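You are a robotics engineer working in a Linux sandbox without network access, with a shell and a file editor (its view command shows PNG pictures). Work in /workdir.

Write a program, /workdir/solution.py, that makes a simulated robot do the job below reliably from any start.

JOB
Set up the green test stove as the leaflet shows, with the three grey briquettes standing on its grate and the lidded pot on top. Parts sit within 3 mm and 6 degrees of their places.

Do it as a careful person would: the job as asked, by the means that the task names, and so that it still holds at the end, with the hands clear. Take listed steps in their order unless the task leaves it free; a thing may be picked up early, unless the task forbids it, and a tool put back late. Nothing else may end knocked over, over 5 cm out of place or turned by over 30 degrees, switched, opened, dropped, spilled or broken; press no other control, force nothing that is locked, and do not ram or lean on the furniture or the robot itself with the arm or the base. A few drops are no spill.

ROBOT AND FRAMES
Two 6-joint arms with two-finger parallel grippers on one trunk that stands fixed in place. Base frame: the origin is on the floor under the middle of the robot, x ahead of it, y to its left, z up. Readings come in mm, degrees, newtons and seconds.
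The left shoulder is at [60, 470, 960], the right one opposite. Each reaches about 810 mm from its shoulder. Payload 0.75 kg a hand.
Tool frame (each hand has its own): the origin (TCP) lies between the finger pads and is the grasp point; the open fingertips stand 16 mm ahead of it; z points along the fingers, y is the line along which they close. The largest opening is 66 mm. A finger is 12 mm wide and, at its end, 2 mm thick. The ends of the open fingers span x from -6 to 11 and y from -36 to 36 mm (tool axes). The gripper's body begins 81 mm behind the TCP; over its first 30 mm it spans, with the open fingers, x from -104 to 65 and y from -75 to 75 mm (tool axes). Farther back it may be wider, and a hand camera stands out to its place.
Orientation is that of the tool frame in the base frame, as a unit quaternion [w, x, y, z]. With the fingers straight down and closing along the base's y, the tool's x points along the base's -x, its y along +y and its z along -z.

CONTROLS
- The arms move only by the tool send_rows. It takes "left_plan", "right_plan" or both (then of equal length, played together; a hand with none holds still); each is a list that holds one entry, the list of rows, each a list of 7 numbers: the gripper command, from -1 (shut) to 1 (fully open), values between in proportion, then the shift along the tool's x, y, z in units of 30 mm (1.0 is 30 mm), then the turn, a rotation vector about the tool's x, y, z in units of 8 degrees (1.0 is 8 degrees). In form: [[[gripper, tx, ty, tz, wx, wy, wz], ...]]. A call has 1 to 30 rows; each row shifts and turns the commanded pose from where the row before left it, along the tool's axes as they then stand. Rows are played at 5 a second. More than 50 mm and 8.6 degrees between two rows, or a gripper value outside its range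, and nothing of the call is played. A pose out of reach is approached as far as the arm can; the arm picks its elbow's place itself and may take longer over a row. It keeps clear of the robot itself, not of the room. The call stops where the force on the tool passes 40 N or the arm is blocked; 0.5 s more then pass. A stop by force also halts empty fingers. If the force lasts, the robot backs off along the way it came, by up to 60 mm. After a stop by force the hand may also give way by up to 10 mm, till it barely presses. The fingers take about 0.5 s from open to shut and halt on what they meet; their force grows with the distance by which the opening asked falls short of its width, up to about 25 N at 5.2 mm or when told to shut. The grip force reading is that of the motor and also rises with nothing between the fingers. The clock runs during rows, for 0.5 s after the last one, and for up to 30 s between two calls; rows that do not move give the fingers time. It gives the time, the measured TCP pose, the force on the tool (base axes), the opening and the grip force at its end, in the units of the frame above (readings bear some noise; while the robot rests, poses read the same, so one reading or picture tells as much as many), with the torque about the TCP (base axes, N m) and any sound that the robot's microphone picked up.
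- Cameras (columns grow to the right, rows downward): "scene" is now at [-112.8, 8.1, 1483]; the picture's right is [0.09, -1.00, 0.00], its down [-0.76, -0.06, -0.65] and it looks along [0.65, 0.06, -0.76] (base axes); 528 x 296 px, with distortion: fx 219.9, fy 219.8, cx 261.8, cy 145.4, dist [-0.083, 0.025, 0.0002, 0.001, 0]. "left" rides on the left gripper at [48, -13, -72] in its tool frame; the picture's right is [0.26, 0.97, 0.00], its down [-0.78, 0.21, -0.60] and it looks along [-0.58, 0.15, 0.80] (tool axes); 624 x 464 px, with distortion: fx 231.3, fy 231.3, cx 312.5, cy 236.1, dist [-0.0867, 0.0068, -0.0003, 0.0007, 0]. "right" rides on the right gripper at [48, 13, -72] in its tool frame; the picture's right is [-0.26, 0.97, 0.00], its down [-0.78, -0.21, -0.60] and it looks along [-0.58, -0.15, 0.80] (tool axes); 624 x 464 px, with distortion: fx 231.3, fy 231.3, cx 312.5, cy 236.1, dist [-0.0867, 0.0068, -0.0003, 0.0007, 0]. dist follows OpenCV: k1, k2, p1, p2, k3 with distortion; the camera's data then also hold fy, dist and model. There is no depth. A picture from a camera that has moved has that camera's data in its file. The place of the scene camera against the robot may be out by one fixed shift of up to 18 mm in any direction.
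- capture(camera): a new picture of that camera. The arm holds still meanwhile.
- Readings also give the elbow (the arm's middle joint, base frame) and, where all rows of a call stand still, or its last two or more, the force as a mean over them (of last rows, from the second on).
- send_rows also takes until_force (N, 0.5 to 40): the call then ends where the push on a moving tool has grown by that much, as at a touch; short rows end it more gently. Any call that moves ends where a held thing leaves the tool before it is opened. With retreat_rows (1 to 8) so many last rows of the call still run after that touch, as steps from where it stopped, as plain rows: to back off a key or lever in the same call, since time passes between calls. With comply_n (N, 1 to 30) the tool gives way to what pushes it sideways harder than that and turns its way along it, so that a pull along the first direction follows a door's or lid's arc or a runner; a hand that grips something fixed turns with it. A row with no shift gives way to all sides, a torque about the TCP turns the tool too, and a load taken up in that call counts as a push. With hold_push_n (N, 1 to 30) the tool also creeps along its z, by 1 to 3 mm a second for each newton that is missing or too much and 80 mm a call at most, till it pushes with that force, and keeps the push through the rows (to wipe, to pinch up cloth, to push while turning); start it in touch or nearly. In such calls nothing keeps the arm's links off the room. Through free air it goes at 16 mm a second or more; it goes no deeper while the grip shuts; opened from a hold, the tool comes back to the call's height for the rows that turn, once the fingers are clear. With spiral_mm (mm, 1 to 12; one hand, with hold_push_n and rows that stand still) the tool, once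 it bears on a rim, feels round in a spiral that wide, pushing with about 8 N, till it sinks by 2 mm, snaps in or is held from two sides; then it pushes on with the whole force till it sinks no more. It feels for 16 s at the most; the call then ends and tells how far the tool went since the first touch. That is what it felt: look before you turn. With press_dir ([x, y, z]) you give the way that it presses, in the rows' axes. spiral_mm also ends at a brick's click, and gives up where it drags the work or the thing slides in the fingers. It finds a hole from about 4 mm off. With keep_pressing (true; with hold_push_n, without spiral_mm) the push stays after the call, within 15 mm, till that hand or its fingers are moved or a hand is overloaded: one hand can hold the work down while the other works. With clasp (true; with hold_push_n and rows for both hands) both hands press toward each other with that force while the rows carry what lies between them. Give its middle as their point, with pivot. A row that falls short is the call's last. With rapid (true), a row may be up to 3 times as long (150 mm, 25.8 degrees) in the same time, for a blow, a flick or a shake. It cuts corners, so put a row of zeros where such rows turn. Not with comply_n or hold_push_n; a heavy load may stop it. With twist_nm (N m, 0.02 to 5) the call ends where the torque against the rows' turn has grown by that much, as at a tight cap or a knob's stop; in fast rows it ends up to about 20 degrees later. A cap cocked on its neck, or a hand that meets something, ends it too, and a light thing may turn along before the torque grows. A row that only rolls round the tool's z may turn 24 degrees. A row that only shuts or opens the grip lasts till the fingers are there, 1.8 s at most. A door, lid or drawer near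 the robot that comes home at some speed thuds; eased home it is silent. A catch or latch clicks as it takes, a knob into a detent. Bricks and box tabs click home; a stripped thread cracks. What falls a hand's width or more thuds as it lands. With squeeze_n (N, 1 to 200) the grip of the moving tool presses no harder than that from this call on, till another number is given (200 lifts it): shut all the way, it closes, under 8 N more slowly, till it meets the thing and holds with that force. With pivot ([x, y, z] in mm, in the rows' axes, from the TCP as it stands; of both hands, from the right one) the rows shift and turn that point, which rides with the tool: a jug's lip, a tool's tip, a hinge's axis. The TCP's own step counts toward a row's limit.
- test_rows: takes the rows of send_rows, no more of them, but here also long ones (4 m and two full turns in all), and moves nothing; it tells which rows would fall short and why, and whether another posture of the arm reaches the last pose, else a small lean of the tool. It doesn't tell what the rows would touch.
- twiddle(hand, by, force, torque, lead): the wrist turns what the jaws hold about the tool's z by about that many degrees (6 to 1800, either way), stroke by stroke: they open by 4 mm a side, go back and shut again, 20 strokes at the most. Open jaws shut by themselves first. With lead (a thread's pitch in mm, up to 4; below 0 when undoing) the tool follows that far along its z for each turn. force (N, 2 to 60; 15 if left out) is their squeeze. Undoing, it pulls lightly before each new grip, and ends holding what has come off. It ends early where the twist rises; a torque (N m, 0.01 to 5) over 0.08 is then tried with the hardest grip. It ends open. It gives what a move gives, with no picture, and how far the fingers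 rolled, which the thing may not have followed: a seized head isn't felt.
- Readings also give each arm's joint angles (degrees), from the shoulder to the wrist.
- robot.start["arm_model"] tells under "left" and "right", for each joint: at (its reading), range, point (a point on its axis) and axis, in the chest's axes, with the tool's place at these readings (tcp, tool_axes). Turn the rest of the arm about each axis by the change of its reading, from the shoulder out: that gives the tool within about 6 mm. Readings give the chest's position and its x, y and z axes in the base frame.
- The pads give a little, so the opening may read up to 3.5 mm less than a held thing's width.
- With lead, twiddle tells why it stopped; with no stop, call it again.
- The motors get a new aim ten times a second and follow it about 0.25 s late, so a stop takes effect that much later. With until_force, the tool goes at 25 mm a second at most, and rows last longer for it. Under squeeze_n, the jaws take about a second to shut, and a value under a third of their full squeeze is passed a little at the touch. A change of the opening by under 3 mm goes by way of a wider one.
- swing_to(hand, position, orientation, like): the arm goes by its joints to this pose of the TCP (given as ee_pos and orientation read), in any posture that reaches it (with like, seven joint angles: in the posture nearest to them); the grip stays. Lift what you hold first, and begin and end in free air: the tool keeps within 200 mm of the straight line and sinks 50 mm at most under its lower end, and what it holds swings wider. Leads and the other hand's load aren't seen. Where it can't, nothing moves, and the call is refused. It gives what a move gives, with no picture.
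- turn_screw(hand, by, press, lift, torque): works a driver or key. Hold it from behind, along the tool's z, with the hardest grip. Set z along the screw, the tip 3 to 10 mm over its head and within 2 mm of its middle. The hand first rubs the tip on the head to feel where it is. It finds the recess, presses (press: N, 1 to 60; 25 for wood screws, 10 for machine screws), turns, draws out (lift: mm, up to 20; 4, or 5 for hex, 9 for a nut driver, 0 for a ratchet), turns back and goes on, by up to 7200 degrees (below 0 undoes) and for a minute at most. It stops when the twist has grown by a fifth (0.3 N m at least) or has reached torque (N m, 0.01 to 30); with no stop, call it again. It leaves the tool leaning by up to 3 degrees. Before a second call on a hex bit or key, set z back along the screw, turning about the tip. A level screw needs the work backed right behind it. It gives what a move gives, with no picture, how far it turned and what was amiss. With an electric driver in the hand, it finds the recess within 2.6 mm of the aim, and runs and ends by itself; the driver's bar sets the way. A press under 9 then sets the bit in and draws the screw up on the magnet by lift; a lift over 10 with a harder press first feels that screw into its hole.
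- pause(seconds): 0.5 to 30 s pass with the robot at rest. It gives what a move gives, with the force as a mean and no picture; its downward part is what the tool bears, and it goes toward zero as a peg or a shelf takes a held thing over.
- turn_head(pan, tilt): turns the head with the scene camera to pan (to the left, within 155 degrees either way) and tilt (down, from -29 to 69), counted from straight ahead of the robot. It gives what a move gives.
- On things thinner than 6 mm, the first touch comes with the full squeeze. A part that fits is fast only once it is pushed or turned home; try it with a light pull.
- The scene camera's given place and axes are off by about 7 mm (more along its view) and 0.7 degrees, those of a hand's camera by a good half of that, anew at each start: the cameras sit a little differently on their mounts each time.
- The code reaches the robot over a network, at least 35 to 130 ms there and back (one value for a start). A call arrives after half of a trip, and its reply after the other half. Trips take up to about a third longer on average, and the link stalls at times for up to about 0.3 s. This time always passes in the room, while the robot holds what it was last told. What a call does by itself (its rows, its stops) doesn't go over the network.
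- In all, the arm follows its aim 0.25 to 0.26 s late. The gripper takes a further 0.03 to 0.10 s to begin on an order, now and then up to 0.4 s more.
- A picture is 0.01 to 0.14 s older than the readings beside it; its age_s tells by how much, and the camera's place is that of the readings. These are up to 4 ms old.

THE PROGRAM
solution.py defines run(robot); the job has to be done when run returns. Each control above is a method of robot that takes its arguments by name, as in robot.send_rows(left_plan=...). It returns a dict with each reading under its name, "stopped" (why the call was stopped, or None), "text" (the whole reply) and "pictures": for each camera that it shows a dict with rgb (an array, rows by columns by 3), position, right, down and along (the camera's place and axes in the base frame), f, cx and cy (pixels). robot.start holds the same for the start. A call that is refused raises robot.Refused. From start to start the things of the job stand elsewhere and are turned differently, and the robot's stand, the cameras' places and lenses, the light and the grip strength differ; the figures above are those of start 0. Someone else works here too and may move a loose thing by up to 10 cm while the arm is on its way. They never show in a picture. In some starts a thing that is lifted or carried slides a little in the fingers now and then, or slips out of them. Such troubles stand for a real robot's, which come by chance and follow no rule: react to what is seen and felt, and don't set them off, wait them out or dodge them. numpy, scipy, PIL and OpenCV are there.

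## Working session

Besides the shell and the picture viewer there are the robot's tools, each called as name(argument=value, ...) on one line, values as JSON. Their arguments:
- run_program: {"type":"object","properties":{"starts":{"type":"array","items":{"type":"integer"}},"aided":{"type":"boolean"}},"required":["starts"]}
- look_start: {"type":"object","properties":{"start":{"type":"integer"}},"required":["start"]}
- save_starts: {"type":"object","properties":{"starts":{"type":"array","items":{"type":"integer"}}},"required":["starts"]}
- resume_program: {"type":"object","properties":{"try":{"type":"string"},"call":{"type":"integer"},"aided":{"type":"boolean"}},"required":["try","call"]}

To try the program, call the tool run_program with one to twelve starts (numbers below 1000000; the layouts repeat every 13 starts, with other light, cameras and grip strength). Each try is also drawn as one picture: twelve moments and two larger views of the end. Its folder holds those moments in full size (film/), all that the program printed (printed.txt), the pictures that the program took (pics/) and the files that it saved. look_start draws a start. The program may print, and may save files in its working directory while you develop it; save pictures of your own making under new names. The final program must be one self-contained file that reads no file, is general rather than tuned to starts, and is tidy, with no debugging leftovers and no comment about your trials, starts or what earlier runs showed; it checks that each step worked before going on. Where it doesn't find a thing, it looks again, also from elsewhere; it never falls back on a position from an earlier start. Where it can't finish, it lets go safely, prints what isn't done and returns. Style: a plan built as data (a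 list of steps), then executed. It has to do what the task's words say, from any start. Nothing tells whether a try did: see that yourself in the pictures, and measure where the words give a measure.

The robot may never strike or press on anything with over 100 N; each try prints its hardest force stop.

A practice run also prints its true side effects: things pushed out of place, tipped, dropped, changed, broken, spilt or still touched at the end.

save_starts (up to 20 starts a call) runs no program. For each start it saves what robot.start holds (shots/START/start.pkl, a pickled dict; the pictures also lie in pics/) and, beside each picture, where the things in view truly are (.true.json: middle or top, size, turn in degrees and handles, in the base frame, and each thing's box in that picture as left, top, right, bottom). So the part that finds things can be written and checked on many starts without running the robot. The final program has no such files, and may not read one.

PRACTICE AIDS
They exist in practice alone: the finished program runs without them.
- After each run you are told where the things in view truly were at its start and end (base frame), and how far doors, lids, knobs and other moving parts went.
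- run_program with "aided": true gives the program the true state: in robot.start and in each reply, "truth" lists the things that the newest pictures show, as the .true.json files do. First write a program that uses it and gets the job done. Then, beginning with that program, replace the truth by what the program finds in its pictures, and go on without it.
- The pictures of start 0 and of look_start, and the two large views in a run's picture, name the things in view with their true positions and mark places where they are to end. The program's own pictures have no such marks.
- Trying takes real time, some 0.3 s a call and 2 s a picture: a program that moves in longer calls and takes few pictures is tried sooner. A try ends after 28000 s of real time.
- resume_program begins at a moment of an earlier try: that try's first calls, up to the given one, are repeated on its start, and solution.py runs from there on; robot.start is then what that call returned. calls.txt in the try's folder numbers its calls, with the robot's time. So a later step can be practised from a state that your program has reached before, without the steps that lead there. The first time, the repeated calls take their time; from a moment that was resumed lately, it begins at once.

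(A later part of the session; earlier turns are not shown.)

```bash
cd /workdir && cat dev/p8_job.py
```

```text
# ---------------------------------------------------------------- the plan

def swung(x, y, z, axis, degrees, pivot):
    """A shift, with a turn about a point of the part."""
    return pose(np.add(pivot, (x, y, z)), rot(axis, degrees)) @ pose(np.negative(pivot))


# The pan, the grate and the rests have about a millimetre of play. They go in askew with one edge leading, are brought
# to bear on that side, and are then straightened.
PAN_WAY = [swung(x, y, z, "z", yaw, (0, 69.5, 0)) for x, y, z, yaw in (
    (-3.5, -132, 80, 8), (-3.5, -132, 35, 8), (-3.5, -129, 4, 8), (-3.5, -116, 4, 8), (-3.5, -111.5, 4, 8), (3.5, -111, 3.5, 8),
    (3, -104, 3.3, 7), (1.5, -97, 3, 4.5), (0, -80, 2.5, 1), (0, -45, 2, 0), (0, -5, 0.5, 0), (0, 1.7, -1, 0))]
GRATE_WAY = [swung(0, y, z, "x", -roll, (0, 0, 0)) for y, z, roll in (
    (0, 70, 0), (-2, 35, 9), (-2, 22, 9), (-1.5, 16, 9), (4, 14, 9), (3.5, 8, 4), (2, 2, 0), (0.5, -3, 0))]
REST_WAY = [swung(0, y, z, "x", -roll, (0, 0, CROTCH_Z)) for y, z, roll in (
    (0, 60, 0), (-3, 28, 8), (-3, 11, 8), (-3, 3, 8), (5, 2.5, 8), (1, -5, 0))]

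# A Way leads a part to its place. The part may lag by give mm as it goes in; further tries are shifted by multiples of dither;
# it is let go only when within so many mm of the place.
Way = namedtuple("Way", "approach insertion give dither within")
WAYS = {
    "pan": Way(PAN_WAY[:3], PAN_WAY[3:], 3.5, (0, 0, 1.8), 2.0),
    "grate": Way(GRATE_WAY[:2], GRATE_WAY[2:], 3.5, (1.2, 0, 0), 3.0),
    "briquette": Way(upward(80, 45, 14), upward(2, -2.5), 3.5, (0, 0, 0), 1.1),
    "ring": Way(upward(80, 45, 15), upward(7, 1, -3.5), 3.5, (0.7, 0.7, 0), 3.0),
    "rest": Way(REST_WAY[:2], REST_WAY[2:], 9.0, (0.8, -1.2, 0), 3.0),
    "pot": Way(upward(45, 12), upward(2, -2.5), 3.5, (0, 0, 0), 1.1),
    "lid": Way(upward(45, 16), upward(8, 1, -2.5), 3.5, (0.7, 0.7, 0), 3.0),
}

Step = namedtuple("Step", "words kind base place")      # place is the part's pose on its base
PLAN = [
    Step("slide the ash pan into the door", "pan", "stove", flat(0, -24, SILL_Z)),
    Step("lay the grate in its recess", "grate", "stove", flat(0, 0, LEDGE_Z)),
    *[Step(f"stand the {which} briquette on the grate", "briquette", "stove", flat(0, 0, 0, angle) @ flat(28, 0, LEDGE_Z + GRATE_T))
      for which, angle in (("first", 30), ("second", 270), ("third", 150))],
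    Step("set the fire ring on the keys", "ring", "stove", flat(0, 0, SEAT_Z)),
    *[Step(f"set the {which} pot rest in its notch", "rest", "ring", flat(0, 0, 0, angle) @ flat(RING_MID, 0, NOTCH_Z - CROTCH_Z))
      for which, angle in zip(("first", "second", "third"), THIRDS)],
    Step("set the pot on the rests", "pot", "stove", flat(0, 0, SEAT_Z + NOTCH_Z - CROTCH_Z + REST_H)),
    Step("put the lid on the pot", "lid", "pot", flat(0, 0, POT_H - LIP_Z)),
]
STACK = ["grate", "briquette", "ring", "rest", "pot", "lid"]        # each of these covers those before it


# ---------------------------------------------------------------- carrying it out

PARK = {"left": pose((300, 560, 1130), pointing(20, 10)), "right": pose((300, -560, 1130), pointing(-20, 10))}
READY = {"left": pose((350, 250, 1110), pointing(-35, 15)), "right": pose((350, -250, 1110), pointing(35, 15))}
HEAD_AIMS = [(0, 50), (18, 42), (-18, 42), (0, 62)]
TABLE_AIMS = [(x, y, TABLE_Z) for x in (350, 550) for y in (-250, 220, 0)]
FAR_MM, FAR_DEGREES = 2.2, 4.0                  # a part farther than this from its place is set anew
SHORT_MM = 3.5                                  # a part that stays this far short of its place is not home
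ABSENT = 0.27                                   # a thing whose edges match less than this is not there
ATTEMPTS = 12
TRIES = [(1, 0), (1, 1), (1.2, -1), (1.4, 0), (1.7, 2)]     # at putting a part in: lenience and dither


def misfit(body, T):
    """How far a thing is from a pose, its symmetry aside: mm sideways, mm up, degrees."""
    local, period = inv(T) @ body.T, LOOKS[body.kind].period
    return norm(local[:2, 3]), local[2, 3], max(tilt_of(local), abs(wrap(yaw_of(local), period)) if period else 0)


def seated(body, T):
    """A thing's pose, level and at the height of a place, and with the equivalent yaw that is nearest to that place's."""
    local, period = inv(T) @ body.T, LOOKS[body.kind].period
    return T @ flat(*local[:2, 3], 0, wrap(yaw_of(local), period) if period else 0)


class Job:
    def __init__(self, robot):
        self.robot, self.world = robot, World(robot)
        self.bare = 0.0                         # the map of the table's top

    # Getting about

    def travel(self, arm, T):
        for other in self.world.arms:
            if other is not arm:
                self.park(other)
        goal = arm.solve(T)
        if not np.isfinite(goal).all():
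            raise Trouble(f"a pose is out of the {arm.side} arm's reach")
        arm.follow(route(arm, goal, self.world.things, arm.solve(READY[arm.side])))
        arm.trail = [arm.q]

    def park(self, arm):
        goal = joints(arm.side, PARK[arm.side])
        if np.abs(goal - arm.q).max() > 5:
            arm.follow(route(arm, goal, self.world.things, arm.solve(READY[arm.side])))
            arm.trail = []

    def clear_view(self):
        """From the start pose, with nothing known yet: up, then out to the sides."""
        for arm in self.world.arms:
            high = arm.solve(raised(arm, arm.q, max(1.0, 1130 - arm.tool()[2, 3]), 0.1))
            arm.follow(np.r_[arm.arc(high), arm.arc(joints(arm.side, PARK[arm.side]), high)])

    # Looking

    def overview(self, pan, tilt):
        for arm in self.world.arms:
            self.park(arm)
        self.robot.turn_head(pan=pan, tilt=tilt)
        view = self.world.look(self.world.head)[0]
        self.world.census(view)
        self.bare = np.maximum(self.bare, self.world.bare(view))
        return view

    def glance(self, arm):
        """Looks with a hand's camera. Loose parts that are plainly gone are forgotten, and missing ones are sought."""
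        view = self.world.look(arm)[0]
        gone = [b for b in self.world.things if self.world.lies_about(b) and view.plain(b) and b.match < ABSENT]
        for body in gone:
            self.world.forget(body)
        self.world.census(view, ("stove", *GRIPS))
        return view, gone

    def inspect(self, target, distance, pitches=(0, 15, 30), headings=range(-180, 180, 15), arms=None):
        """Looks at a point with an empty hand's camera, from the easiest of some directions. Gives the picture, if any."""
        aim = pose((0.31 * distance - 48, 0, 72 - 0.95 * distance))
        options = [(arm, pose(target, pointing(h, p)) @ aim)
                   for arm in arms or self.world.arms if not arm.load for h in headings for p in pitches]
        for cost, i in sorted((strain(arm.solve(T)), i) for i, (arm, T) in enumerate(options)):
            arm, T = options[i]
            if np.isinf(cost):
                break
            balls = arm_balls(arm, arm.solve(T), 66)
            if min([headroom(arm, balls)] + [room(balls, b.kind, b.T) for b in self.world.things]) > 25:
                self.travel(arm, T)
                if arm.opening < 60:
                    arm.jaws(66)
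                return self.glance(arm)[0]
        return None

    def seek(self):
        """Looks with the head, then with the hands, from one place after another till nothing is missing."""
        for aim in HEAD_AIMS:
            if self.world.missing():
                self.overview(*aim)
        for aim in TABLE_AIMS:
            if set(self.world.missing()) - {"leaflet"}:
                self.inspect(aim, 380)

    def survey(self):
        """Finds the stove and the leaflet, and ties each hand's camera to the things."""
        self.clear_view()
        for aim in HEAD_AIMS:
            if {"stove", "leaflet"} & set(self.world.missing()):
                self.overview(*aim)
        for stove in self.world.of_kind("stove"):
            for arm in self.world.arms:
                self.inspect(stove.T[:3, 3] + (-40, math.copysign(130, SHOULDER[arm.side][1]), 0), 400, (15, 30), arms=[arm])

    def orient(self, body):
        """Looks at a nearly round thing from near by, from one side after another, till its yaw is sure."""
        for side in (None, 0, -45, 45, -90, 90):
            if not body.sure:
                self.inspect(apply(body.T, (0, 0, 50)), 210, (20, 35), range(-60, 61, 15) if side is None else [side])

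    def confirm(self, arm, *bodies):
        """Looks with an arm's camera, and gives up the move unless these things are about where they should be."""
        view, gone = self.glance(arm)
        for body in bodies:
            if not body.held and body not in gone:
                distinct = self.world.lies_about(body) or view.plain(body) and body.kind != "briquette"
                body.lost = body.seen > 40 and body.match < (0.48 if distinct else ABSENT)
        for body in gone + [b for b in bodies if b.lost]:
            raise Trouble(f"the {body.kind} is not where it was")

    def regain(self, body):
        """Looks again, from near by, for a thing that was not seen where it should be."""
        world = self.world
        if body.kind == "stove":
            world.relocate(world.head, self.overview(*HEAD_AIMS[0]))
            self.inspect(apply(body.T, (0, 0, 50)), 260)
            body.lost = body.match < 0.45
            if body.lost:
                raise Trouble("the stove was not found again")
            return
        body.lost = False
        if world.lies_about(body):
            world.forget(body)
            self.inspect(np.r_[body.T[:2, 3], TABLE_Z], 280)
            return
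        best = 0.0
        for pitches in ((10, 20), (35, 45), (0,)):
            world.reset(body, PUT_DOWN)
            view = self.inspect(apply(body.T, (0, 0, 30)), 190, pitches)
            if view:
                world.refit(view, body, body.T, ASTRAY)
                best = max(best, body.match)
            if best > 0.55:
                break
        if best < ABSENT:
            world.forget(body)
        elif body.step and not self.sits(body):
            body.step = None

    # Handling

    def pick(self, move):
        arm, thing, grip, site = move.arm, move.thing, move.grip, move.site
        planned = thing.T @ move.turn @ grip.T

        def aim(height):
            T = thing.T @ move.turn @ grip.T
            if norm(gap(planned, T)[:3]) > 12 or norm(gap(planned, T)[3:]) > 10:
                raise Trouble(f"the {thing.kind} lies otherwise than planned for")
            return shifted(T, (0, 0, height))

        if site.step and thing.kind == "pan":       # in hand, the pan hides the door
            self.inspect(apply(site.base.T, (0, -75, 20)), 190, (20, 30), [yaw_of(site.base.T) + 90], [arm])
        self.travel(arm, aim(85))
        arm.jaws(grip.opening)
        self.confirm(arm, thing)
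        arm.follow(arm.line(aim(38)))
        self.confirm(arm, thing)
        arm.settle(aim(38), 2.0)
        arm.trail.append(arm.q)
        arm.follow(arm.line(aim(0), 10), False)
        if arm.tool()[2, 3] > aim(0)[2, 3] + 5:
            thing.lost = True
            raise Trouble(f"the fingers met something on their way round the {thing.kind}")
        arm.settle(aim(0), 0.9, tries=3)
        arm.jaws(0)
        if not max(grip.width - 4.5, 0.25) < arm.opening < grip.width + 3:
            thing.lost = True
            raise Trouble(f"the jaws shut to {arm.opening:.1f} mm on the {thing.kind}")
        across = arm.tool()[:3, 1]
        thing.T = shifted(thing.T, across * (across @ gap(aim(0), arm.tool())[:3]))
        self.world.loosen_about(thing, pose(arm.tool()[:3, 3]), PINCHED)
        self.world.look(arm)
        arm.load, arm.width = thing, arm.opening
        arm.hold = arm.first_hold = inv(arm.camera()) @ thing.T
        arm.awkward, thing.held = False, True
        self.lift(arm)

    def lift(self, arm):
        """Takes the load up; a pan that is in the door comes out the way it goes in."""
        stoves, arm.trail = self.world.of_kind("stove"), []
        if arm.load.kind == "pan" and stoves and norm(gap(stoves[0].T, arm.load.T)[:3]) < 100:
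            arm.trail = list(arm.solve(self.site(PLAN[0]).at(np.array(PAN_WAY[:-2])) @ inv(arm.grasp())))
            arm.back_out()
        else:
            top = shifted(arm.tool(), (0, 0, 85))
            low = shifted(top, (0, 0, -60))
            arm.follow(np.r_[arm.line(low, 8), arm.line(top, start=low)])
        self.glance(arm)

    def put(self, arm, site):
        thing, way, (cost, turn) = arm.load, site.way, held_turn(arm, site, self.world.things)
        if np.isinf(cost):
            raise Trouble(f"the {thing.kind} cannot be put there as it is held")
        watched, drift = [thing, site.base] if site.step else [], np.zeros(3)

        def aim(stop, shift=(0, 0, 0)):
            return site.at(pose(shift) @ stop) @ turn @ inv(arm.grasp())

        self.travel(arm, aim(way.approach[0]))
        self.confirm(arm, *watched)
        for stop in way.approach[1:-1]:
            arm.follow(arm.line(aim(stop), 14))
            self.confirm(arm, *watched)
            arm.trail.append(arm.q)
        entry = len(arm.trail)
        for lenience, multiple in TRIES:
            shift = np.multiply(multiple, way.dither) - drift
            arm.settle(aim(way.approach[-1], shift), 2.0)
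            self.confirm(arm, *watched)
            arm.settle(aim(way.approach[-1], shift), 0.7, arm.grasp()[:3, 3])
            home = self.insert(arm, site, [aim(stop, shift) for stop in (way.approach[-1], *way.insertion)])
            if not site.step or home and misfit(thing, site.at())[0] < lenience * way.within:
                break
            drift += 0.5 * home * (inv(site.at()) @ thing.T)[:3, 3] * (1, 1, 0)
            arm.back_out(entry)
        else:
            arm.awkward = site.base.lost = True
            raise Trouble(f"the {thing.kind} does not go in")
        self.release(arm, site)
        arm.follow(arm.line(shifted(arm.tool(), (0, 0, 60))))
        self.review(arm, thing, site)

    def insert(self, arm, site, poses):
        """Leads the load from one pose of the tool through some more, stopping where it lags. Tells whether it got home."""
        onward = unit(site.at()[:3, 3] - site.at(site.way.approach[-1])[:3, 3])

        def short_of(T):
            return (T[:3, 3] - (arm.tool() @ arm.grasp())[:3, 3]) @ onward

        if site.step:
            self.world.jolt(self.world.assembly(), 0.3, 0.3)
        for last, T in zip(poses, poses[1:]):
            arm.trail.append(arm.q)
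            try:
                arm.lead(arm.solve(last), arm.line(T, 6, last))
                hindered = min(short_of(T @ arm.grasp()), short_of(site.at())) > site.way.give
            except Stopped:
                hindered = True
            if hindered:
                break
        if short_of(site.at()) > SHORT_MM + 1.5:
            self.world.jolt(self.world.assembly(), 1.5, 1.5)
            return False
        self.world.look(arm)
        return short_of(site.at()) < SHORT_MM

    def release(self, arm, site):
        self.world.carry()
        thing, arm.load, arm.trail = arm.load, None, []
        thing.T, thing.held, thing.lost, thing.step = seated(thing, site.at()), False, False, site.step
        self.world.reset(thing, PUT_DOWN)
        arm.jaws(arm.opening + LET_GO)

    def review(self, arm, thing, site):
        """Looks at what was put down, and at the parts that it may have shifted. What seems amiss is to be looked at again."""
        parts = [b for b in self.world.things if b is thing or b.step and site.step and b.kind in (thing.kind, site.step.base)]
        for body in parts:
            self.world.loosen(body, (0.5, 0.5, 0, 0, 0, 0.5))
        view = self.glance(arm)[0]
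        for body in parts:
            if body.step and (body is thing or view.plain(body)):
                home = body.T
                self.world.refit(view, body, home, ASTRAY)
                body.lost = body.match < ABSENT or not self.sits(body)
                body.T = home

    # Working through the plan

    def site(self, step):
        return Site(step.place, self.world.of_kind(step.base)[0], step)

    def sits(self, body):
        if not self.world.of_kind(body.step.base):
            return False
        sideways, up, degrees = misfit(body, self.site(body.step).at())
        return sideways < FAR_MM and abs(up) < SHORT_MM and degrees < FAR_DEGREES

    def undone(self, plan):
        return [step for step in plan if not any(b.step is step and not b.lost for b in self.world.things)]

    def recover(self, step):
        """After trouble: notes what was dropped, opens empty jaws, backs the hands out and looks for what is lost."""
        world = self.world
        for arm in world.arms:
            if arm.dropped:
                world.carry()
                thing, arm.load, arm.dropped = arm.load, None, False
                landing = self.site(step).at() if thing.kind == step.kind and world.of_kind(step.base) else np.eye(4)
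                thing.T = seated(thing, landing if misfit(thing, landing)[0] < 30 else flat(0, 0, TABLE_Z))
                thing.held, thing.lost = False, True
            if not arm.load and arm.grip == -1:
                arm.jaws(arm.opening + 2 * LET_GO)
            arm.back_out()
        for body in sorted(world.things, key=lambda b: b.kind != "stove"):
            if body.lost and not body.held and body in world.things:
                self.regain(body)

    def advance(self, step):
        """One move toward getting a step done."""
        world = self.world
        if world.missing():
            self.seek()
        candidates = [b for b in world.of_kind(step.kind) if not b.step]
        if not candidates or not world.of_kind(step.base):
            raise Trouble("not found: " + ", ".join(world.missing()))
        planner = Planner(world.arms, world.things, self.bare)
        for arm in world.arms:
            if arm.load:
                fit = arm.load in candidates and not (arm.load.lost or arm.awkward)
                fit, arm.awkward = fit and np.isfinite(held_turn(arm, self.site(step), world.things)[0]), False
                return self.put(arm, self.site(step) if fit else planner.set_down(arm))
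        above = STACK[STACK.index(step.kind) + 1:] if step.kind in STACK else []
        covers = [b for kind in above for b in world.of_kind(kind) if not world.lies_about(b)]
        if covers:
            covers[-1].step = None
            move = planner.aside(covers[-1])
        else:
            for body in candidates + world.of_kind(step.base):
                self.orient(body)
            move = planner.next_move(candidates, self.site(step))
        self.pick(move)
        self.put(move.arm, move.site)

    def execute(self, plan):
        """Takes the first step that is not done, again and again."""
        attempts = Counter()
        while self.undone(plan):
            step = self.undone(plan)[0]
            attempts[step.words] += 1
            if attempts[step.words] > ATTEMPTS:
                raise Trouble("could not " + step.words)
            for arm in self.world.arms if attempts[step.words] == 1 else ():
                arm.mishaps = []
            try:
                self.recover(step)
                if next(iter(self.undone(plan)), None) is step:
                    self.advance(step)
            except Trouble as trouble:
                print(f"{step.words}: {trouble}")
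                for arm in self.world.arms:
                    arm.mishaps.append(arm.q)

    def withdraw(self):
        """Puts down what the arms still hold, and takes the hands away."""
        for arm in sorted(self.world.arms, key=lambda arm: not arm.load):
            arm.back_out()
            if arm.load and not arm.dropped:
                self.put(arm, Planner(self.world.arms, self.world.things, self.bare).set_down(arm))
            arm.load = None
            self.park(arm)


def run(robot):
    job = Job(robot)
    for stage, tries in ((job.survey, 2), (lambda: job.execute(PLAN), 1), (job.withdraw, 4)):
        for _ in range(tries):
            try:
                stage()
                break
            except Trouble as trouble:
                print(trouble)
    for step in job.undone(PLAN):
        print("not done:", step.words)
```

```bash
cd /workdir && cat dev/p4_kin.py dev/p5_arm.py dev/p7_clear.py
```

```text
# ---------------------------------------------------------------- the arm's geometry

UPPER, CRANK, FORE, WRIST = 300.0, 59.5, 300.0, 199.7
SHOULDER = {"left": np.array([60.0, 470.0, 960.0]), "right": np.array([60.0, -470.0, 960.0])}
JOINT_LOW = np.array([-170, -95, 24, -150, 10, -170])
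JOINT_HIGH = np.array([170, 71.3, 165, 150, 120, 170])


def turns(axis, degrees, offset=(0, 0, 0)):
    """Poses turned about y or z by an angle or by each of an array of angles."""
    c, s = np.cos(np.radians(degrees)), np.sin(np.radians(degrees))
    a, b = (0, 1) if axis == "z" else (2, 0)
    T = np.tile(pose(offset), np.shape(degrees) + (1, 1))
    T[..., a, a], T[..., a, b], T[..., b, a], T[..., b, b] = c, -s, s, c
    return T


def links(side, q):
    """The frames after each joint, the last of them at the TCP."""
    T, frames = pose(SHOULDER[side]), []
    offsets = [(0, 0, 0), (0, 0, 0), (CRANK, 0, UPPER), (0, 0, FORE), (0, 0, 0), (0, 0, WRIST)]
    for axis, angle, offset in zip("zyyzyz", np.moveaxis(q, -1, 0), offsets):
        T = T @ turns(axis, angle, offset)
        frames.append(T)
    return frames


def joints(side, T):
    """The joint angles (elbow up) for a pose or a stack of poses; NaN where it is out of reach."""
    R = T[..., :3, :3]
    w = T[..., :3, 3] - WRIST * R[..., :, 2] - SHOULDER[side]
    out, upper, crank = np.hypot(w[..., 0], w[..., 1]), math.hypot(UPPER, CRANK), math.atan2(CRANK, UPPER)
    cos = (out ** 2 + w[..., 2] ** 2 - upper ** 2 - FORE ** 2) / (2 * upper * FORE)
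    bend = np.arccos(np.where(np.abs(cos) <= 1, cos, np.nan))
    lean = np.arctan2(out, w[..., 2]) - np.arctan2(FORE * np.sin(bend), upper + FORE * np.cos(bend))
    q1, q2, q3 = np.degrees([np.arctan2(w[..., 1], w[..., 0]), lean - crank, bend + crank])
    W = np.swapaxes(turns("z", q1) @ turns("y", q2 + q3), -1, -2)[..., :3, :3] @ R
    wrist = np.degrees([np.arctan2(W[..., 1, 2], W[..., 0, 2]), np.arccos(np.clip(W[..., 2, 2], -1, 1)),
                        np.arctan2(W[..., 2, 1], -W[..., 2, 0])])
    return np.stack([q1, q2, q3, *wrist], -1)


def drag(q, weight=0.0):
    """The force (N) that the joints' friction reads as; it grows with the load and as the elbow straightens."""
    return (17.5 + 6000 * weight) / np.sin(np.radians(np.clip(q[..., 2] - 11.2, 10, 90)))


def strain(q, weight=0.0):
    """A cost that grows as joints near their limits and the arm stretches, and is infinite out of reach."""
    room = np.nan_to_num(np.minimum(q - JOINT_LOW, JOINT_HIGH - q), nan=-1)
    cost = 3 * (np.maximum(1 - room / (20, 18, 22, 60, 20, 50), 0) ** 2).sum(-1) + ((q[..., 3] / 90) ** 2 + (q[..., 5] / 250) ** 2)
    cost += (np.maximum(drag(q, weight) - 23, 0) / 6.5) ** 2 * (1 + (weight / 0.0009) ** 2)
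    return np.where(room.min(-1) > 2, cost, np.inf)


def pointing(heading, pitch=0.0):
    """Fingers down, then leant by pitch so that they point toward the heading; they close across it."""
    return rot("z", heading) @ rot("y", -pitch) @ np.diag([-1.0, 1.0, -1.0])


# ---------------------------------------------------------------- driving an arm

WEIGHTS = np.array([0.00166, 0.00127, 0.0009])      # at elbow, wrist and TCP: degrees of shoulder sag per mm of lever
LOADS = {"pan": 0.00046, "grate": 0.00078, "briquette": 0.00018, "ring": 0.0013, "rest": 0.0005, "pot": 0.00035, "lid": 0.0001}
SOFTNESS = np.array([0, 1, 0.7, 3.0, 2.0, 0])      # of each joint, against the shoulder
FRICTION = np.array([0.13, 0.42, 0.29, 0.1, 0.1, 0.16])    # degrees by which each joint trails its command
SLIP = 0.12                                                 # degrees of motion over which that builds up


class Trouble(Exception):
    """A move did not go as meant; the step is taken up again from what can be seen."""


class Stopped(Trouble):
    """The robot cut a move short."""


def eased(n):
    t = np.arange(1, n + 1) / n
    return t * t * (3 - 2 * t)


class Arm:
    """One arm: where it truly is for given readings, and what to command so that it gets to given readings."""

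    DOUBT = (0.7, 0.7, 0.7, 3.5, 3, 3.5, 6, 6, 3, 2, 2, 2, 0.25, 0.25, 0.25)

    def __init__(self, robot, side):
        self.robot, self.side = robot, side
        self.error = np.zeros(15)               # joint zeros, shift of the base, twist of the camera on its mount
        self.nominal = inv(self.reading(robot.start)) @ View(robot.start["pictures"][side]).T
        self.checks = 3                         # pictures in which the fingers are yet to be fitted
        self.aim = None                         # the commanded pose, where it is known
        self.lean, self.trim = np.zeros(6), np.zeros(6)
        self.grip, self.travel = 1.0, 0.0
        self.load = None                        # the thing held
        self.hold = self.first_hold = None      # its pose as the camera has it: now, and when it was gripped
        self.width, self.dropped = 0.0, False   # the opening at which it was gripped, and whether it has slipped out
        self.awkward = False                    # whether it would not go in as it is held
        self.mishaps = []                       # joint angles at which the present step went wrong
        self.trail = []                         # joint angles on the way into a tight place
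        self.note(robot.start)

    def reading(self, reply):
        w, x, y, z = reply[self.side + "_orientation"]
        return pose(reply[self.side + "_ee_pos"], Rotation.from_quat([x, y, z, w]).as_matrix())

    def note(self, reply):
        self.q = joints(self.side, self.reading(reply))
        self.opening = reply[self.side + "_opening"]

    def correct(self, step):
        self.error = self.error + step

    def tool(self, error=None):
        """The true pose of the TCP."""
        error = self.error if error is None else error
        return shifted(links(self.side, self.q + error[:6])[-1], error[6:9])

    def frames(self, q):
        """The true poses of the links for joint readings or a stack of them."""
        return [shifted(T, self.error[6:9]) for T in links(self.side, q + self.error[:6])]

    def camera(self, error=None):
        error = self.error if error is None else error
        return self.tool(error) @ nudged(self.nominal, error[9:])

    def grasp(self):
        """The pose of the load in the tool's frame."""
        return nudged(self.nominal, self.error[9:]) @ self.hold

    def weight(self):
        return LOADS[self.load.kind] if self.load else 0.0

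    def slope(self, of):
        """How the pose of the tool or the camera changes with each of the arm's errors."""
        here = of()
        return np.array([gap(here, of(self.error + 0.01 * e)) / 0.01 for e in np.eye(15)]).T

    def solve(self, T):
        """The joint readings at which the TCP truly has this pose (or stack of poses)."""
        return joints(self.side, shifted(T, -self.error[6:9])) - self.error[:6]

    def command(self, q):
        """The pose to ask for so that the joints come to q in spite of gravity and friction."""
        frames = np.array(links(self.side, q))
        weights, centres, sag = WEIGHTS, frames[[2, 4, 5], :3, 3], np.zeros(6)
        if self.load:
            weights, centres = np.r_[weights, self.weight()], np.r_[centres, apply(frames[5] @ self.grasp(), [(0, 0, 20)])]
        for j, column in ((1, 1), (2, 1), (3, 2), (4, 1)):
            moment = np.cross(centres - frames[j, :3, 3], (0, 0, -1)) @ frames[j, :3, column]
            sag[j] = SOFTNESS[j] * (weights * moment)[(j > 1) + (j > 2):].sum()
        band = FRICTION + 0.52 * np.abs(sag) * (0, 1, 0, 0, 0, 0)
        return links(self.side, q - sag + band * self.lean + self.trim)[-1]

    def sync(self):
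        self.lean = np.zeros(6)
        self.aim = self.command(self.q)
        x, y, z, w = Rotation.from_matrix(self.aim[:3, :3]).as_quat().tolist()
        try:
            self.note(self.robot.swing_to(hand=self.side, position=self.aim[:3, 3].tolist(), orientation=[w, x, y, z]))
        except self.robot.Refused:
            self.aim = links(self.side, self.q)[-1]

    def play(self, poses):
        """Sends rows that lead the commanded pose through these poses."""
        rows = []
        for T in poses:
            whole = gap(self.aim, T)
            parts = max(1, math.ceil(norm(whole[:3]) / 45), math.ceil(norm(whole[3:]) / 8))
            for _ in range(parts):
                R = self.aim[:3, :3].T
                rows.append([self.grip, *(R @ whole[:3] / parts / 30).tolist(), *(R @ whole[3:] / parts / 8).tolist()])
                self.aim = nudged(self.aim, whole / parts)
        for first in range(0, len(rows), 30):
            try:
                reply = self.robot.send_rows(**{self.side + "_plan": [rows[first:first + 30]]})
                self.note(reply)
            except self.robot.Refused as refusal:
                reply = {"stopped": str(refusal)}
            self.dropped = bool(self.load) and (self.opening < 0.5 * self.width or "left the tool" in str(reply["stopped"]))
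            if reply["stopped"] or self.dropped:
                self.aim = None
                if self.dropped:
                    raise Trouble(f"the {self.load.kind} slipped out")
                raise Stopped(f"the {self.side} arm {reply['stopped']}")

    def lead(self, start, path):
        """Leads the joints' aim from a start along a path."""
        if not np.isfinite(path).all():
            raise Trouble(f"the way leads out of the {self.side} arm's reach")
        if self.aim is None:
            self.sync()
        path, poses = np.r_[[start], path], []
        for i in range(int(len(path) == 2), len(path)):
            ahead = path[min(i + 2, len(path) - 1)] - path[max(i - 1, 0)]
            self.lean = np.clip(ahead / SLIP + self.lean * (len(path) > 2), -1, 1)
            poses.append(self.command(path[i]))
        self.lean[1] = 0                        # else the shoulder creeps on
        self.travel += np.abs(np.diff(path, axis=0)).max(1).sum()
        self.play(poses + [poses[-1], self.command(path[-1])])

    def follow(self, path, free=True):
        """Goes along a path, and on after a stop that mere friction explains. What is missed in free air trims later commands."""
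        for left in (3, 2, 1, 0):
            try:
                self.lead(self.q, path)
                break
            except Stopped:
                if not left or drag(self.q, self.weight()) < 24:
                    raise
                path = path[np.abs(path - self.q).max(1).argmin():]
        if free:
            self.trim = np.clip(self.trim + 0.2 * np.clip(path[-1] - self.q, -0.6, 0.6), -1.5, 1.5)

    def line(self, T, step=20.0, start=None):
        """Joint angles along the straight way to a pose, with a soft start and end."""
        start = self.tool() if start is None else start
        whole = gap(start, T)
        n = max(2, math.ceil(1.5 * max(norm(whole[:3]), 4 * norm(whole[3:])) / step))
        return self.solve(nudged(start, eased(n)[:, None] * whole))

    def arc(self, q, start=None):
        """Joint angles that change evenly up to q, with a soft start and end."""
        start = self.q if start is None else start
        n = max(2, math.ceil(1.5 * np.abs((q - start) / (4, 4, 5, 7, 7, 8)).max()))
        return start + eased(n)[:, None] * (q - start)

    def settle(self, T, within, point=(0, 0, 0), tries=4):
        """Goes to a pose and corrects till a point of the tool lies sideways within so many mm of its aim."""
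        for _ in range(tries):
            far = norm(gap(self.tool(), T)) > 4
            if not far and norm((apply(self.tool(), point) - apply(T, point)) * (1, 1, 0.5)) < within:
                break
            self.follow(self.line(T, 12) if far else self.solve(T)[None])

    def back_out(self, keep=0):
        """Retraces the way into a tight place, up to its stop of this number."""
        stops, self.trail = [self.q, *self.trail[keep:][::-1]], self.trail[:keep]
        if len(stops) > 1:
            self.follow(np.concatenate([self.arc(b, a) for a, b in zip(stops, stops[1:])]), False)

    def relax(self):
        """The command that leaves the joints at rest where they are."""
        if self.aim is None:
            self.sync()
        self.lean = np.zeros(6)
        return self.command(self.q)

    def jaws(self, opening):
        rest = self.relax()
        self.play([rest])
        self.grip = float(np.clip(opening / 33 - 1, -1, 1))
        self.play([rest] * 3)


# ---------------------------------------------------------------- keeping clear

def tube(r0, r1, z0, z1):
    """The distance of points from an upright tube, or a cylinder if r0 is 0."""
    r0 = r0 or -r1
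    return lambda p: outside(np.abs(np.stack([np.hypot(p[:, 0], p[:, 1]) - (r0 + r1) / 2, p[:, 2] - (z0 + z1) / 2], 1))
                             - ((r1 - r0) / 2, (z1 - z0) / 2))


def box(low, high, T=np.eye(4)):
    """The distance of points from a box."""
    return lambda p: outside(np.abs(apply(inv(T), p) - np.add(low, high) / 2) - np.subtract(high, low) / 2)


def outside(excess):
    return np.linalg.norm(np.maximum(excess, 0), axis=1) + np.minimum(excess.max(1), 0)


SOLIDS = {
    "stove": [tube(53.4, 75, 0, RIM_Z + 1), tube(0, 75, 0, LEDGE_Z)],
    "ring": [tube(55.6, 65.3, 0, RING_H)],
    "pot": [tube(55, 57, 0, POT_H), tube(0, 57, 0, 3), box((56, -15, 41), (76.5, 15, 48.5)), box((-76.5, -15, 41), (-56, 15, 48.5))],
    "pan": [box((-34, -38, 0), (34, 69.5, 28.3)), box((-6.3, -70, 8), (6.3, -38, 26))],
    "grate": [tube(0, 52, 0, GRATE_T), tube(0, 6.2, 0, 47.3)],
    "briquette": [tube(0, 18, 0, 66)],
    "rest": [box((-19, -8, 20), (19, 8, REST_H)), box((-14.5, -8, 0), (14.5, 8, 20))],
    "lid": [tube(0, 59, 0, 10), tube(0, 35, 0, 15), tube(0, 12, 0, 37)],
    "leaflet": [box((-6, -214, 0), (12, 214, 313), pose((-96.5, 0, 0), rot("y", 30.2))), box((-100, -214, 0), (100, 214, 4)),
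                box((RIDGE_X, -214, 0), (100, 214, 235))],
}


def skin(quads, spacing, margin):
    """Balls (x, y, z, radius) spread over some quads."""
    points = []
    for a, b, c, d in quads:
        u, v = (np.linspace(0, 1, 2 + int(max(norm(e), norm(f)) / spacing * 2)) for e, f in ((b - a, c - d), (d - a, c - b)))
        points.append(np.linspace(a + np.outer(u, b - a), d + np.outer(u, c - d), len(v)).reshape(-1, 3))
    points = np.concatenate(points)
    points = points[np.unique(np.round(points / spacing), axis=0, return_index=True)[1]]
    return np.c_[points, np.full(len(points), margin)]


BALLS = {kind: skin(mesh.quads, 14, 4) for kind, mesh in MESH.items() if kind != "leaflet"}
FINGER_BALLS = np.array([(x, y, z, 1.5 + (16 - z) / 30) for upper, lower in zip(FINGER, FINGER[1:])
                         for z, a, b, inner, outer in np.linspace(upper, lower, 1 + int((upper[0] - lower[0]) / 7), endpoint=False)
                         for x in np.linspace(a, b, 4) for y in (inner, outer)])
BODY_BALLS = np.r_[skin(Mesh(block(-28, 28, -75, 75, -115, -81, IRON), block(28, 65, -32, 32, -100, -70, IRON),
                             block(-110, -28, -40, 40, -165, -95, IRON)).quads, 17, 10),
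                   [(0, 0, z, 48) for z in (-130, -155, -180, -205)]]
TRUNK_CORNER = (168, 848)               # x and z of the trunk's upper front edge, with the margin that the robot keeps
FOREARM_BALLS = np.array([(0, 0, z, 48) for z in range(-270, 1, 27)])


def placed(balls, T):
    """Balls carried to a pose or to each pose of a stack, as one list."""
    centres = apply(T, balls[:, :3]).reshape(-1, 3)
    return np.c_[centres, np.resize(balls[:, 3], len(centres))]


def arm_balls(arm, q, opening):
    frames, finger = arm.frames(q), FINGER_BALLS + (0, opening / 2, 0, 0)
    return np.r_[placed(np.r_[finger, finger * (1, -1, 1, 1), BODY_BALLS], frames[5]), placed(FOREARM_BALLS, frames[3])]


def room(balls, kind, T):
    """The least gap, up to 40 mm, between some balls and a thing."""
    size = 340 if kind == "leaflet" else 105
    near = balls[((balls[:, :3] - T[:3, 3]) ** 2).sum(1) < (balls[:, 3] + size + 40) ** 2]
    local = apply(inv(T), near[:, :3])
    return min((solid(local) - near[:, 3]).min(initial=40) for solid in SOLIDS[kind])


def headroom(arm, balls):
    """The least gap between some balls and the table or the robot's trunk."""
    beyond = balls[:, [0, 2]] - arm.error[[6, 8]] - TRUNK_CORNER
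    return (np.minimum(balls[:, 2] - TABLE_Z, outside(beyond)) - balls[:, 3]).min()


def raised(arm, q, height, thrift):
    """A pose that holds the hand higher, drawn in as far as reach demands, or by thrift mm for each unit of strain saved."""
    T, pulls = shifted(arm.frames(q)[5], (0, 0, height)), np.arange(0, 260, 10)
    poses = nudged(T, np.outer(pulls, np.r_[unit((SHOULDER[arm.side] - T[:3, 3]) * (1, 1, 0)), 0, 0, 0]))
    options = arm.solve(poses)
    cost = pulls + thrift * np.where(np.abs(options - q).max(1) < 70, strain(options, arm.weight()), np.inf)
    return poses[cost.argmin()] if np.isfinite(cost.min()) else arm.frames(q)[5]


def route(arm, goal, things, ready):
    """A path of joint angles to a goal that keeps the arm and its load clear: up as far as need be, across, and down."""
    def gaps(q):
        balls = arm_balls(arm, q, arm.opening)
        if arm.load:
            balls = np.r_[balls, placed(BALLS[arm.load.kind], arm.frames(q)[5] @ arm.grasp())]
        return np.array([headroom(arm, balls) - 12] + [room(balls, b.kind, b.T) for b in things if not b.held])

    def climbs(q):
        """Straight ways up that come no nearer to anything, each with its cost."""
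        here, ways = gaps(q), [(0.0, np.array([q]))]
        for height, thrift in product((45, 100, 180), (40, 0.1)):
            way = np.r_[[q], arm.line(raised(arm, q, height, thrift), 35, arm.frames(q)[5])]
            if np.isfinite(way).all() and (gaps(way) > np.minimum(0.4 * here, here - 2)).all():
                ways.append((height / 40 + strain(way[-1], arm.weight()), way))
        return ways

    options = sorted(product(climbs(arm.q), climbs(goal)), key=lambda pair: pair[0][0] + pair[1][0])
    for wanted, between, ((_, up), (_, down)) in product((14, 5), ([], [ready]), options):
        stops = [up[-1], *between, down[-1]]
        if gaps(np.array(stops)).min() >= wanted:
            across = np.concatenate([arm.arc(b, a) for a, b in zip(stops, stops[1:])])
            if gaps(np.r_[across, (across[1:] + across[:-1]) / 2]).min() >= wanted:
                return np.r_[up[1:], across, down[::-1][1:]]
    raise Trouble(f"there is no clear way for the {arm.side} arm")


# ---------------------------------------------------------------- choosing arm and grip

Grip = namedtuple("Grip", "T width opening cost")       # the tool's pose in the thing's frame, and the jaws shut and open
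Move = namedtuple("Move", "cost thing arm grip turn site blockers sweep")
PAD_X, LET_GO = 2.5, 11.0                               # the pads' middle in the tool's frame; the jaws open by this much
BLOCKED, RELAYED = 12.0, 5.0                            # costs of first setting a part aside, and of putting it down on the way


def grips(point, heading, pitches, width, opening, easy_pitch, cost=0.0):
    return [Grip(pose(point, pointing(heading, pitch)) @ pose((-PAD_X, 0, 0)), width, opening, cost + (pitch / easy_pitch) ** 2)
            for pitch in pitches]


def wall_grips(radius, rim, angles, *details):
    """Pinches of a round wall at the angles of its flats. The farther the fingers lean, the less deep they may reach."""
    depths = {-30: 12, -20: 14, -10: 15, 0: 15, 10: 15, 20: 15, 30: 14, 35: 13, 40: 11, 45: 9, 50: 7, 55: 5, 60: 2}
    return [grip._replace(T=grip.T @ pose((0, 0, -6))) for pitch, depth in depths.items() for a in angles for side in (90, -90)
            for grip in grips(rot("z", a) @ (radius, 0, rim - depth), a + side, [pitch], *details)]


GRIPS = {
    "pan": grips((0, -60, 23), 90, range(20, 56, 5), 12.6, 30, 45) + grips((0, -60, 23), 90, range(-10, 16, 5), 12.6, 30, 45, 1.5),
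    "grate": grips((0, 0, 38), 0, range(-20, 51, 10), 12.4, 34, 35),
    "briquette": grips((0, 0, 54), 0, range(-20, 71, 10), 35.4, 54, 35),
    "ring": wall_grips(RING_MID, RING_H, range(110, 191, 20), 9.7, 25, 15),
    "rest": grips((0, 0, 42), 0, range(-30, 61, 10), 15.8, 34, 35) + grips((0, 0, 42), 90, range(-30, 61, 10), 38, 56, 35, 2),
    "pot": wall_grips(56, POT_H, np.arange(33.75, 150, 22.5), 2, 25, 22) + grips((71, 0, 51), 180, range(25, 66, 10), 30, 48, 35, 3),
    "lid": grips((0, 0, 35), 0, range(-20, 61, 10), 22, 44, 35),
}


def symmetries(kind):
    return turns("z", np.arange(0, 360, LOOKS[kind].period or 15))


def upward(*heights):
    return [flat(0, 0, z) for z in heights]


class Site:
    """A place for a thing, on the table or on another thing. The stops on the way in are poses relative to that place:
    those of the approach lie in free air, those of the insertion may touch, and the last of them lies beyond the place."""

    def __init__(self, place, base=None, step=None):
        self.place, self.base, self.step = place, base, step
        vertical = [inv(place) @ T @ place for T in upward(85, 45, 16, 2, -2.5)]
        self.way = WAYS[step.kind] if step else Way(vertical[:3], vertical[3:], 3.5, (0, 0, 0), np.inf)

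    def at(self, stop=np.eye(4)):
        return (self.base.T if self.base else np.eye(4)) @ self.place @ stop


class Visit:
    """For one arm at one site of a thing: the cost of each grip at each equivalent turn, refined on demand."""

    def __init__(self, arm, thing, site, things, placing, options=None):
        self.arm, self.kind, self.site, self.placing = arm, thing.kind, site, placing
        self.lenience = 2.0 if options else 0.0     # with the thing in hand, the margins may be used
        self.others, self.grips = [b for b in things if b is not thing], options or GRIPS[thing.kind]
        self.stops, self.checked = site.at(np.array(site.way.approach + site.way.insertion[:-1])), {}
        self.q = arm.solve(self.stops @ symmetries(self.kind)[:, None] @ np.array([g.T for g in self.grips])[:, None, None])
        self.cost = strain(self.q, LOADS[self.kind]).max(-1) + np.where(np.abs(np.diff(self.q, axis=2)).max((2, 3)) < 45, 0, np.inf)
        for q in arm.mishaps:
            self.cost += 2.5 * np.exp(-np.nan_to_num(np.abs(self.q[:, :, -1] - q).max(-1) / 14) ** 2)

    def refine(self, g, k):
        """Adds the cost of nearness to other things. Loose parts in the way are noted; anything else forbids it."""
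        hand = arm_balls(self.arm, self.q[g, k], self.grips[g].width + LET_GO if self.placing else self.grips[g].opening)
        both = np.r_[hand, placed(BALLS[self.kind], self.stops)] if self.placing else hand
        blockers = []
        if headroom(self.arm, hand) + self.lenience < 0 or not self.placing and room(hand, self.kind, self.site.at()) < 0:
            self.cost[g, k] = np.inf
        for body in self.others:
            loose = body.kind in GRIPS and not body.step
            space = room(both if loose or not self.site.base else hand, body.kind, body.T) + self.lenience
            blockers += [body] * bool(loose and space < 0)
            self.cost[g, k] += (4 if body.kind == "leaflet" else 1.5) * math.exp(-space / 8) if space >= 0 else BLOCKED if loose else np.inf
        self.checked[g, k] = blockers, both

    def best_turn(self, g, limit):
        """The cheapest turn for a grip, refined as far as it may cost less than the limit."""
        while True:
            k = int(self.cost[g].argmin())
            if (g, k) in self.checked or self.cost[g, k] >= limit:
                return k
            self.refine(g, k)


def best_move(thing, starts, goals, limit):
    """The cheapest move, given visits of the same arms to its start and its goal; None if it costs more than limit."""
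    best = None
    for start, goal in zip(starts, goals):
        least = start.cost.min(1) + goal.cost.min(1) + [grip.cost for grip in start.grips]
        for g in np.argsort(least):
            if least[g] >= limit:
                break
            spent = start.grips[g].cost
            j = goal.best_turn(g, limit - spent - start.cost[g].min())
            spent += goal.cost[g, j]
            i = start.best_turn(g, limit - spent)
            if spent + start.cost[g, i] < limit:
                limit, first, last = spent + start.cost[g, i], start.checked[g, i], goal.checked[g, j]
                best = Move(limit, thing, start.arm, start.grips[g], symmetries(thing.kind)[i], goal.site,
                            first[0] + last[0], np.r_[first[1], last[1]])
    return best


def held_turn(arm, site, things):
    """The cost at which an arm can put its load at a site as it holds it, and the best equivalent turn for that."""
    visit = Visit(arm, arm.load, site, things, True, [Grip(inv(arm.grasp()), arm.opening, None, 0)])
    k = visit.best_turn(0, np.inf)
    return visit.cost[0, k] if (0, k) in visit.checked and not visit.checked[0, k][0] else np.inf, symmetries(arm.load.kind)[k]


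class Planner:
    """Chooses the next move: straight to the goal, by way of a bare spot, or of a part that is in the way."""

    def __init__(self, arms, things, bare):
        self.arms, self.things, self.bare = arms, things, bare

    def visits(self, thing, site, placing):
        return [Visit(arm, thing, site, self.things, placing) for arm in self.arms]

    def spots(self, thing, near, keep_out=np.zeros((0, 4)), most=14):
        """Sites on the bare table, nearest to a point first."""
        radius = np.linalg.norm(BALLS[thing.kind][:, :2], axis=1).max()
        cells = FIELD[self.bare > (0.6 if thing.kind == "pan" else 1) * radius + 6]
        period, count = LOOKS[thing.kind].period, 0
        while len(cells) and count < most:
            x, y = cells[np.linalg.norm(cells - near, axis=1).argmin()]
            poses = [flat(x, y, TABLE_Z, yaw) for yaw in np.arange(0, period or 1, 30)]
            poses = [T for T in poses if all(room(placed(BALLS[thing.kind], T), b.kind, b.T) > 8 for b in self.things if b is not thing)
                     and room(keep_out, thing.kind, T) > 10]
            cells = cells[np.linalg.norm(cells - (x, y), axis=1) > (30 if poses else 12)]
            count += bool(poses)
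            yield from map(Site, poses)

    def relay(self, thing, goals, limit):
        """The first of two moves that bring a thing to its goal, with the cost of both."""
        starts, best = self.visits(thing, Site(thing.T), False), None
        for spot in self.spots(thing, (goals[0].site.at()[0, 3] - 130, 0)):
            second = best_move(thing, self.visits(thing, spot, False), goals, limit - RELAYED)
            first = second and best_move(thing, starts, self.visits(thing, spot, True), limit - RELAYED - second.cost)
            if first:
                limit = first.cost + second.cost + RELAYED
                best = first._replace(cost=limit, blockers=first.blockers + second.blockers, sweep=np.r_[first.sweep, second.sweep])
        return best

    def set_down(self, arm):
        """A spot on the table for what an arm holds."""
        def cost(spot):
            return held_turn(arm, spot, self.things)[0] + norm(spot.at()[:2, 3] - arm.load.T[:2, 3]) / 150

        best = min(self.spots(arm.load, arm.load.T[:2, 3], most=40), key=cost, default=None)
        if not best or np.isinf(cost(best)):
            raise Trouble(f"there is no place to put the {arm.load.kind} down")
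        return best

    def aside(self, thing, keep_out=np.zeros((0, 4)), depth=3):
        """A move that takes a thing out of the way, or first what is in its own way."""
        starts, best = self.visits(thing, Site(thing.T), False), None
        for spot in self.spots(thing, thing.T[:2, 3], keep_out):
            best = best_move(thing, starts, self.visits(thing, spot, True), best.cost - 0.3 if best else 3 * BLOCKED) or best
        return self.unblocked(best, thing, depth - 1)

    def unblocked(self, move, thing, depth):
        if not move or move.blockers and not depth:
            raise Trouble(f"no way was found to move the {thing.kind}")
        return self.aside(move.blockers[0], move.sweep, depth) if move.blockers else move

    def next_move(self, candidates, site):
        best, goals = None, {thing: self.visits(thing, site, True) for thing in candidates}
        for thing in sorted(candidates, key=lambda b: b.T[1, 3]):
            limit = best.cost - RELAYED if best else 4 * BLOCKED
            best = best_move(thing, self.visits(thing, Site(thing.T), False), goals[thing], limit) or best
        for thing in candidates:
            if not best or best.cost > RELAYED + 3:
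                best = self.relay(thing, goals[thing], best.cost if best else 4 * BLOCKED) or best
        return self.unblocked(best, candidates[0], 3)
```

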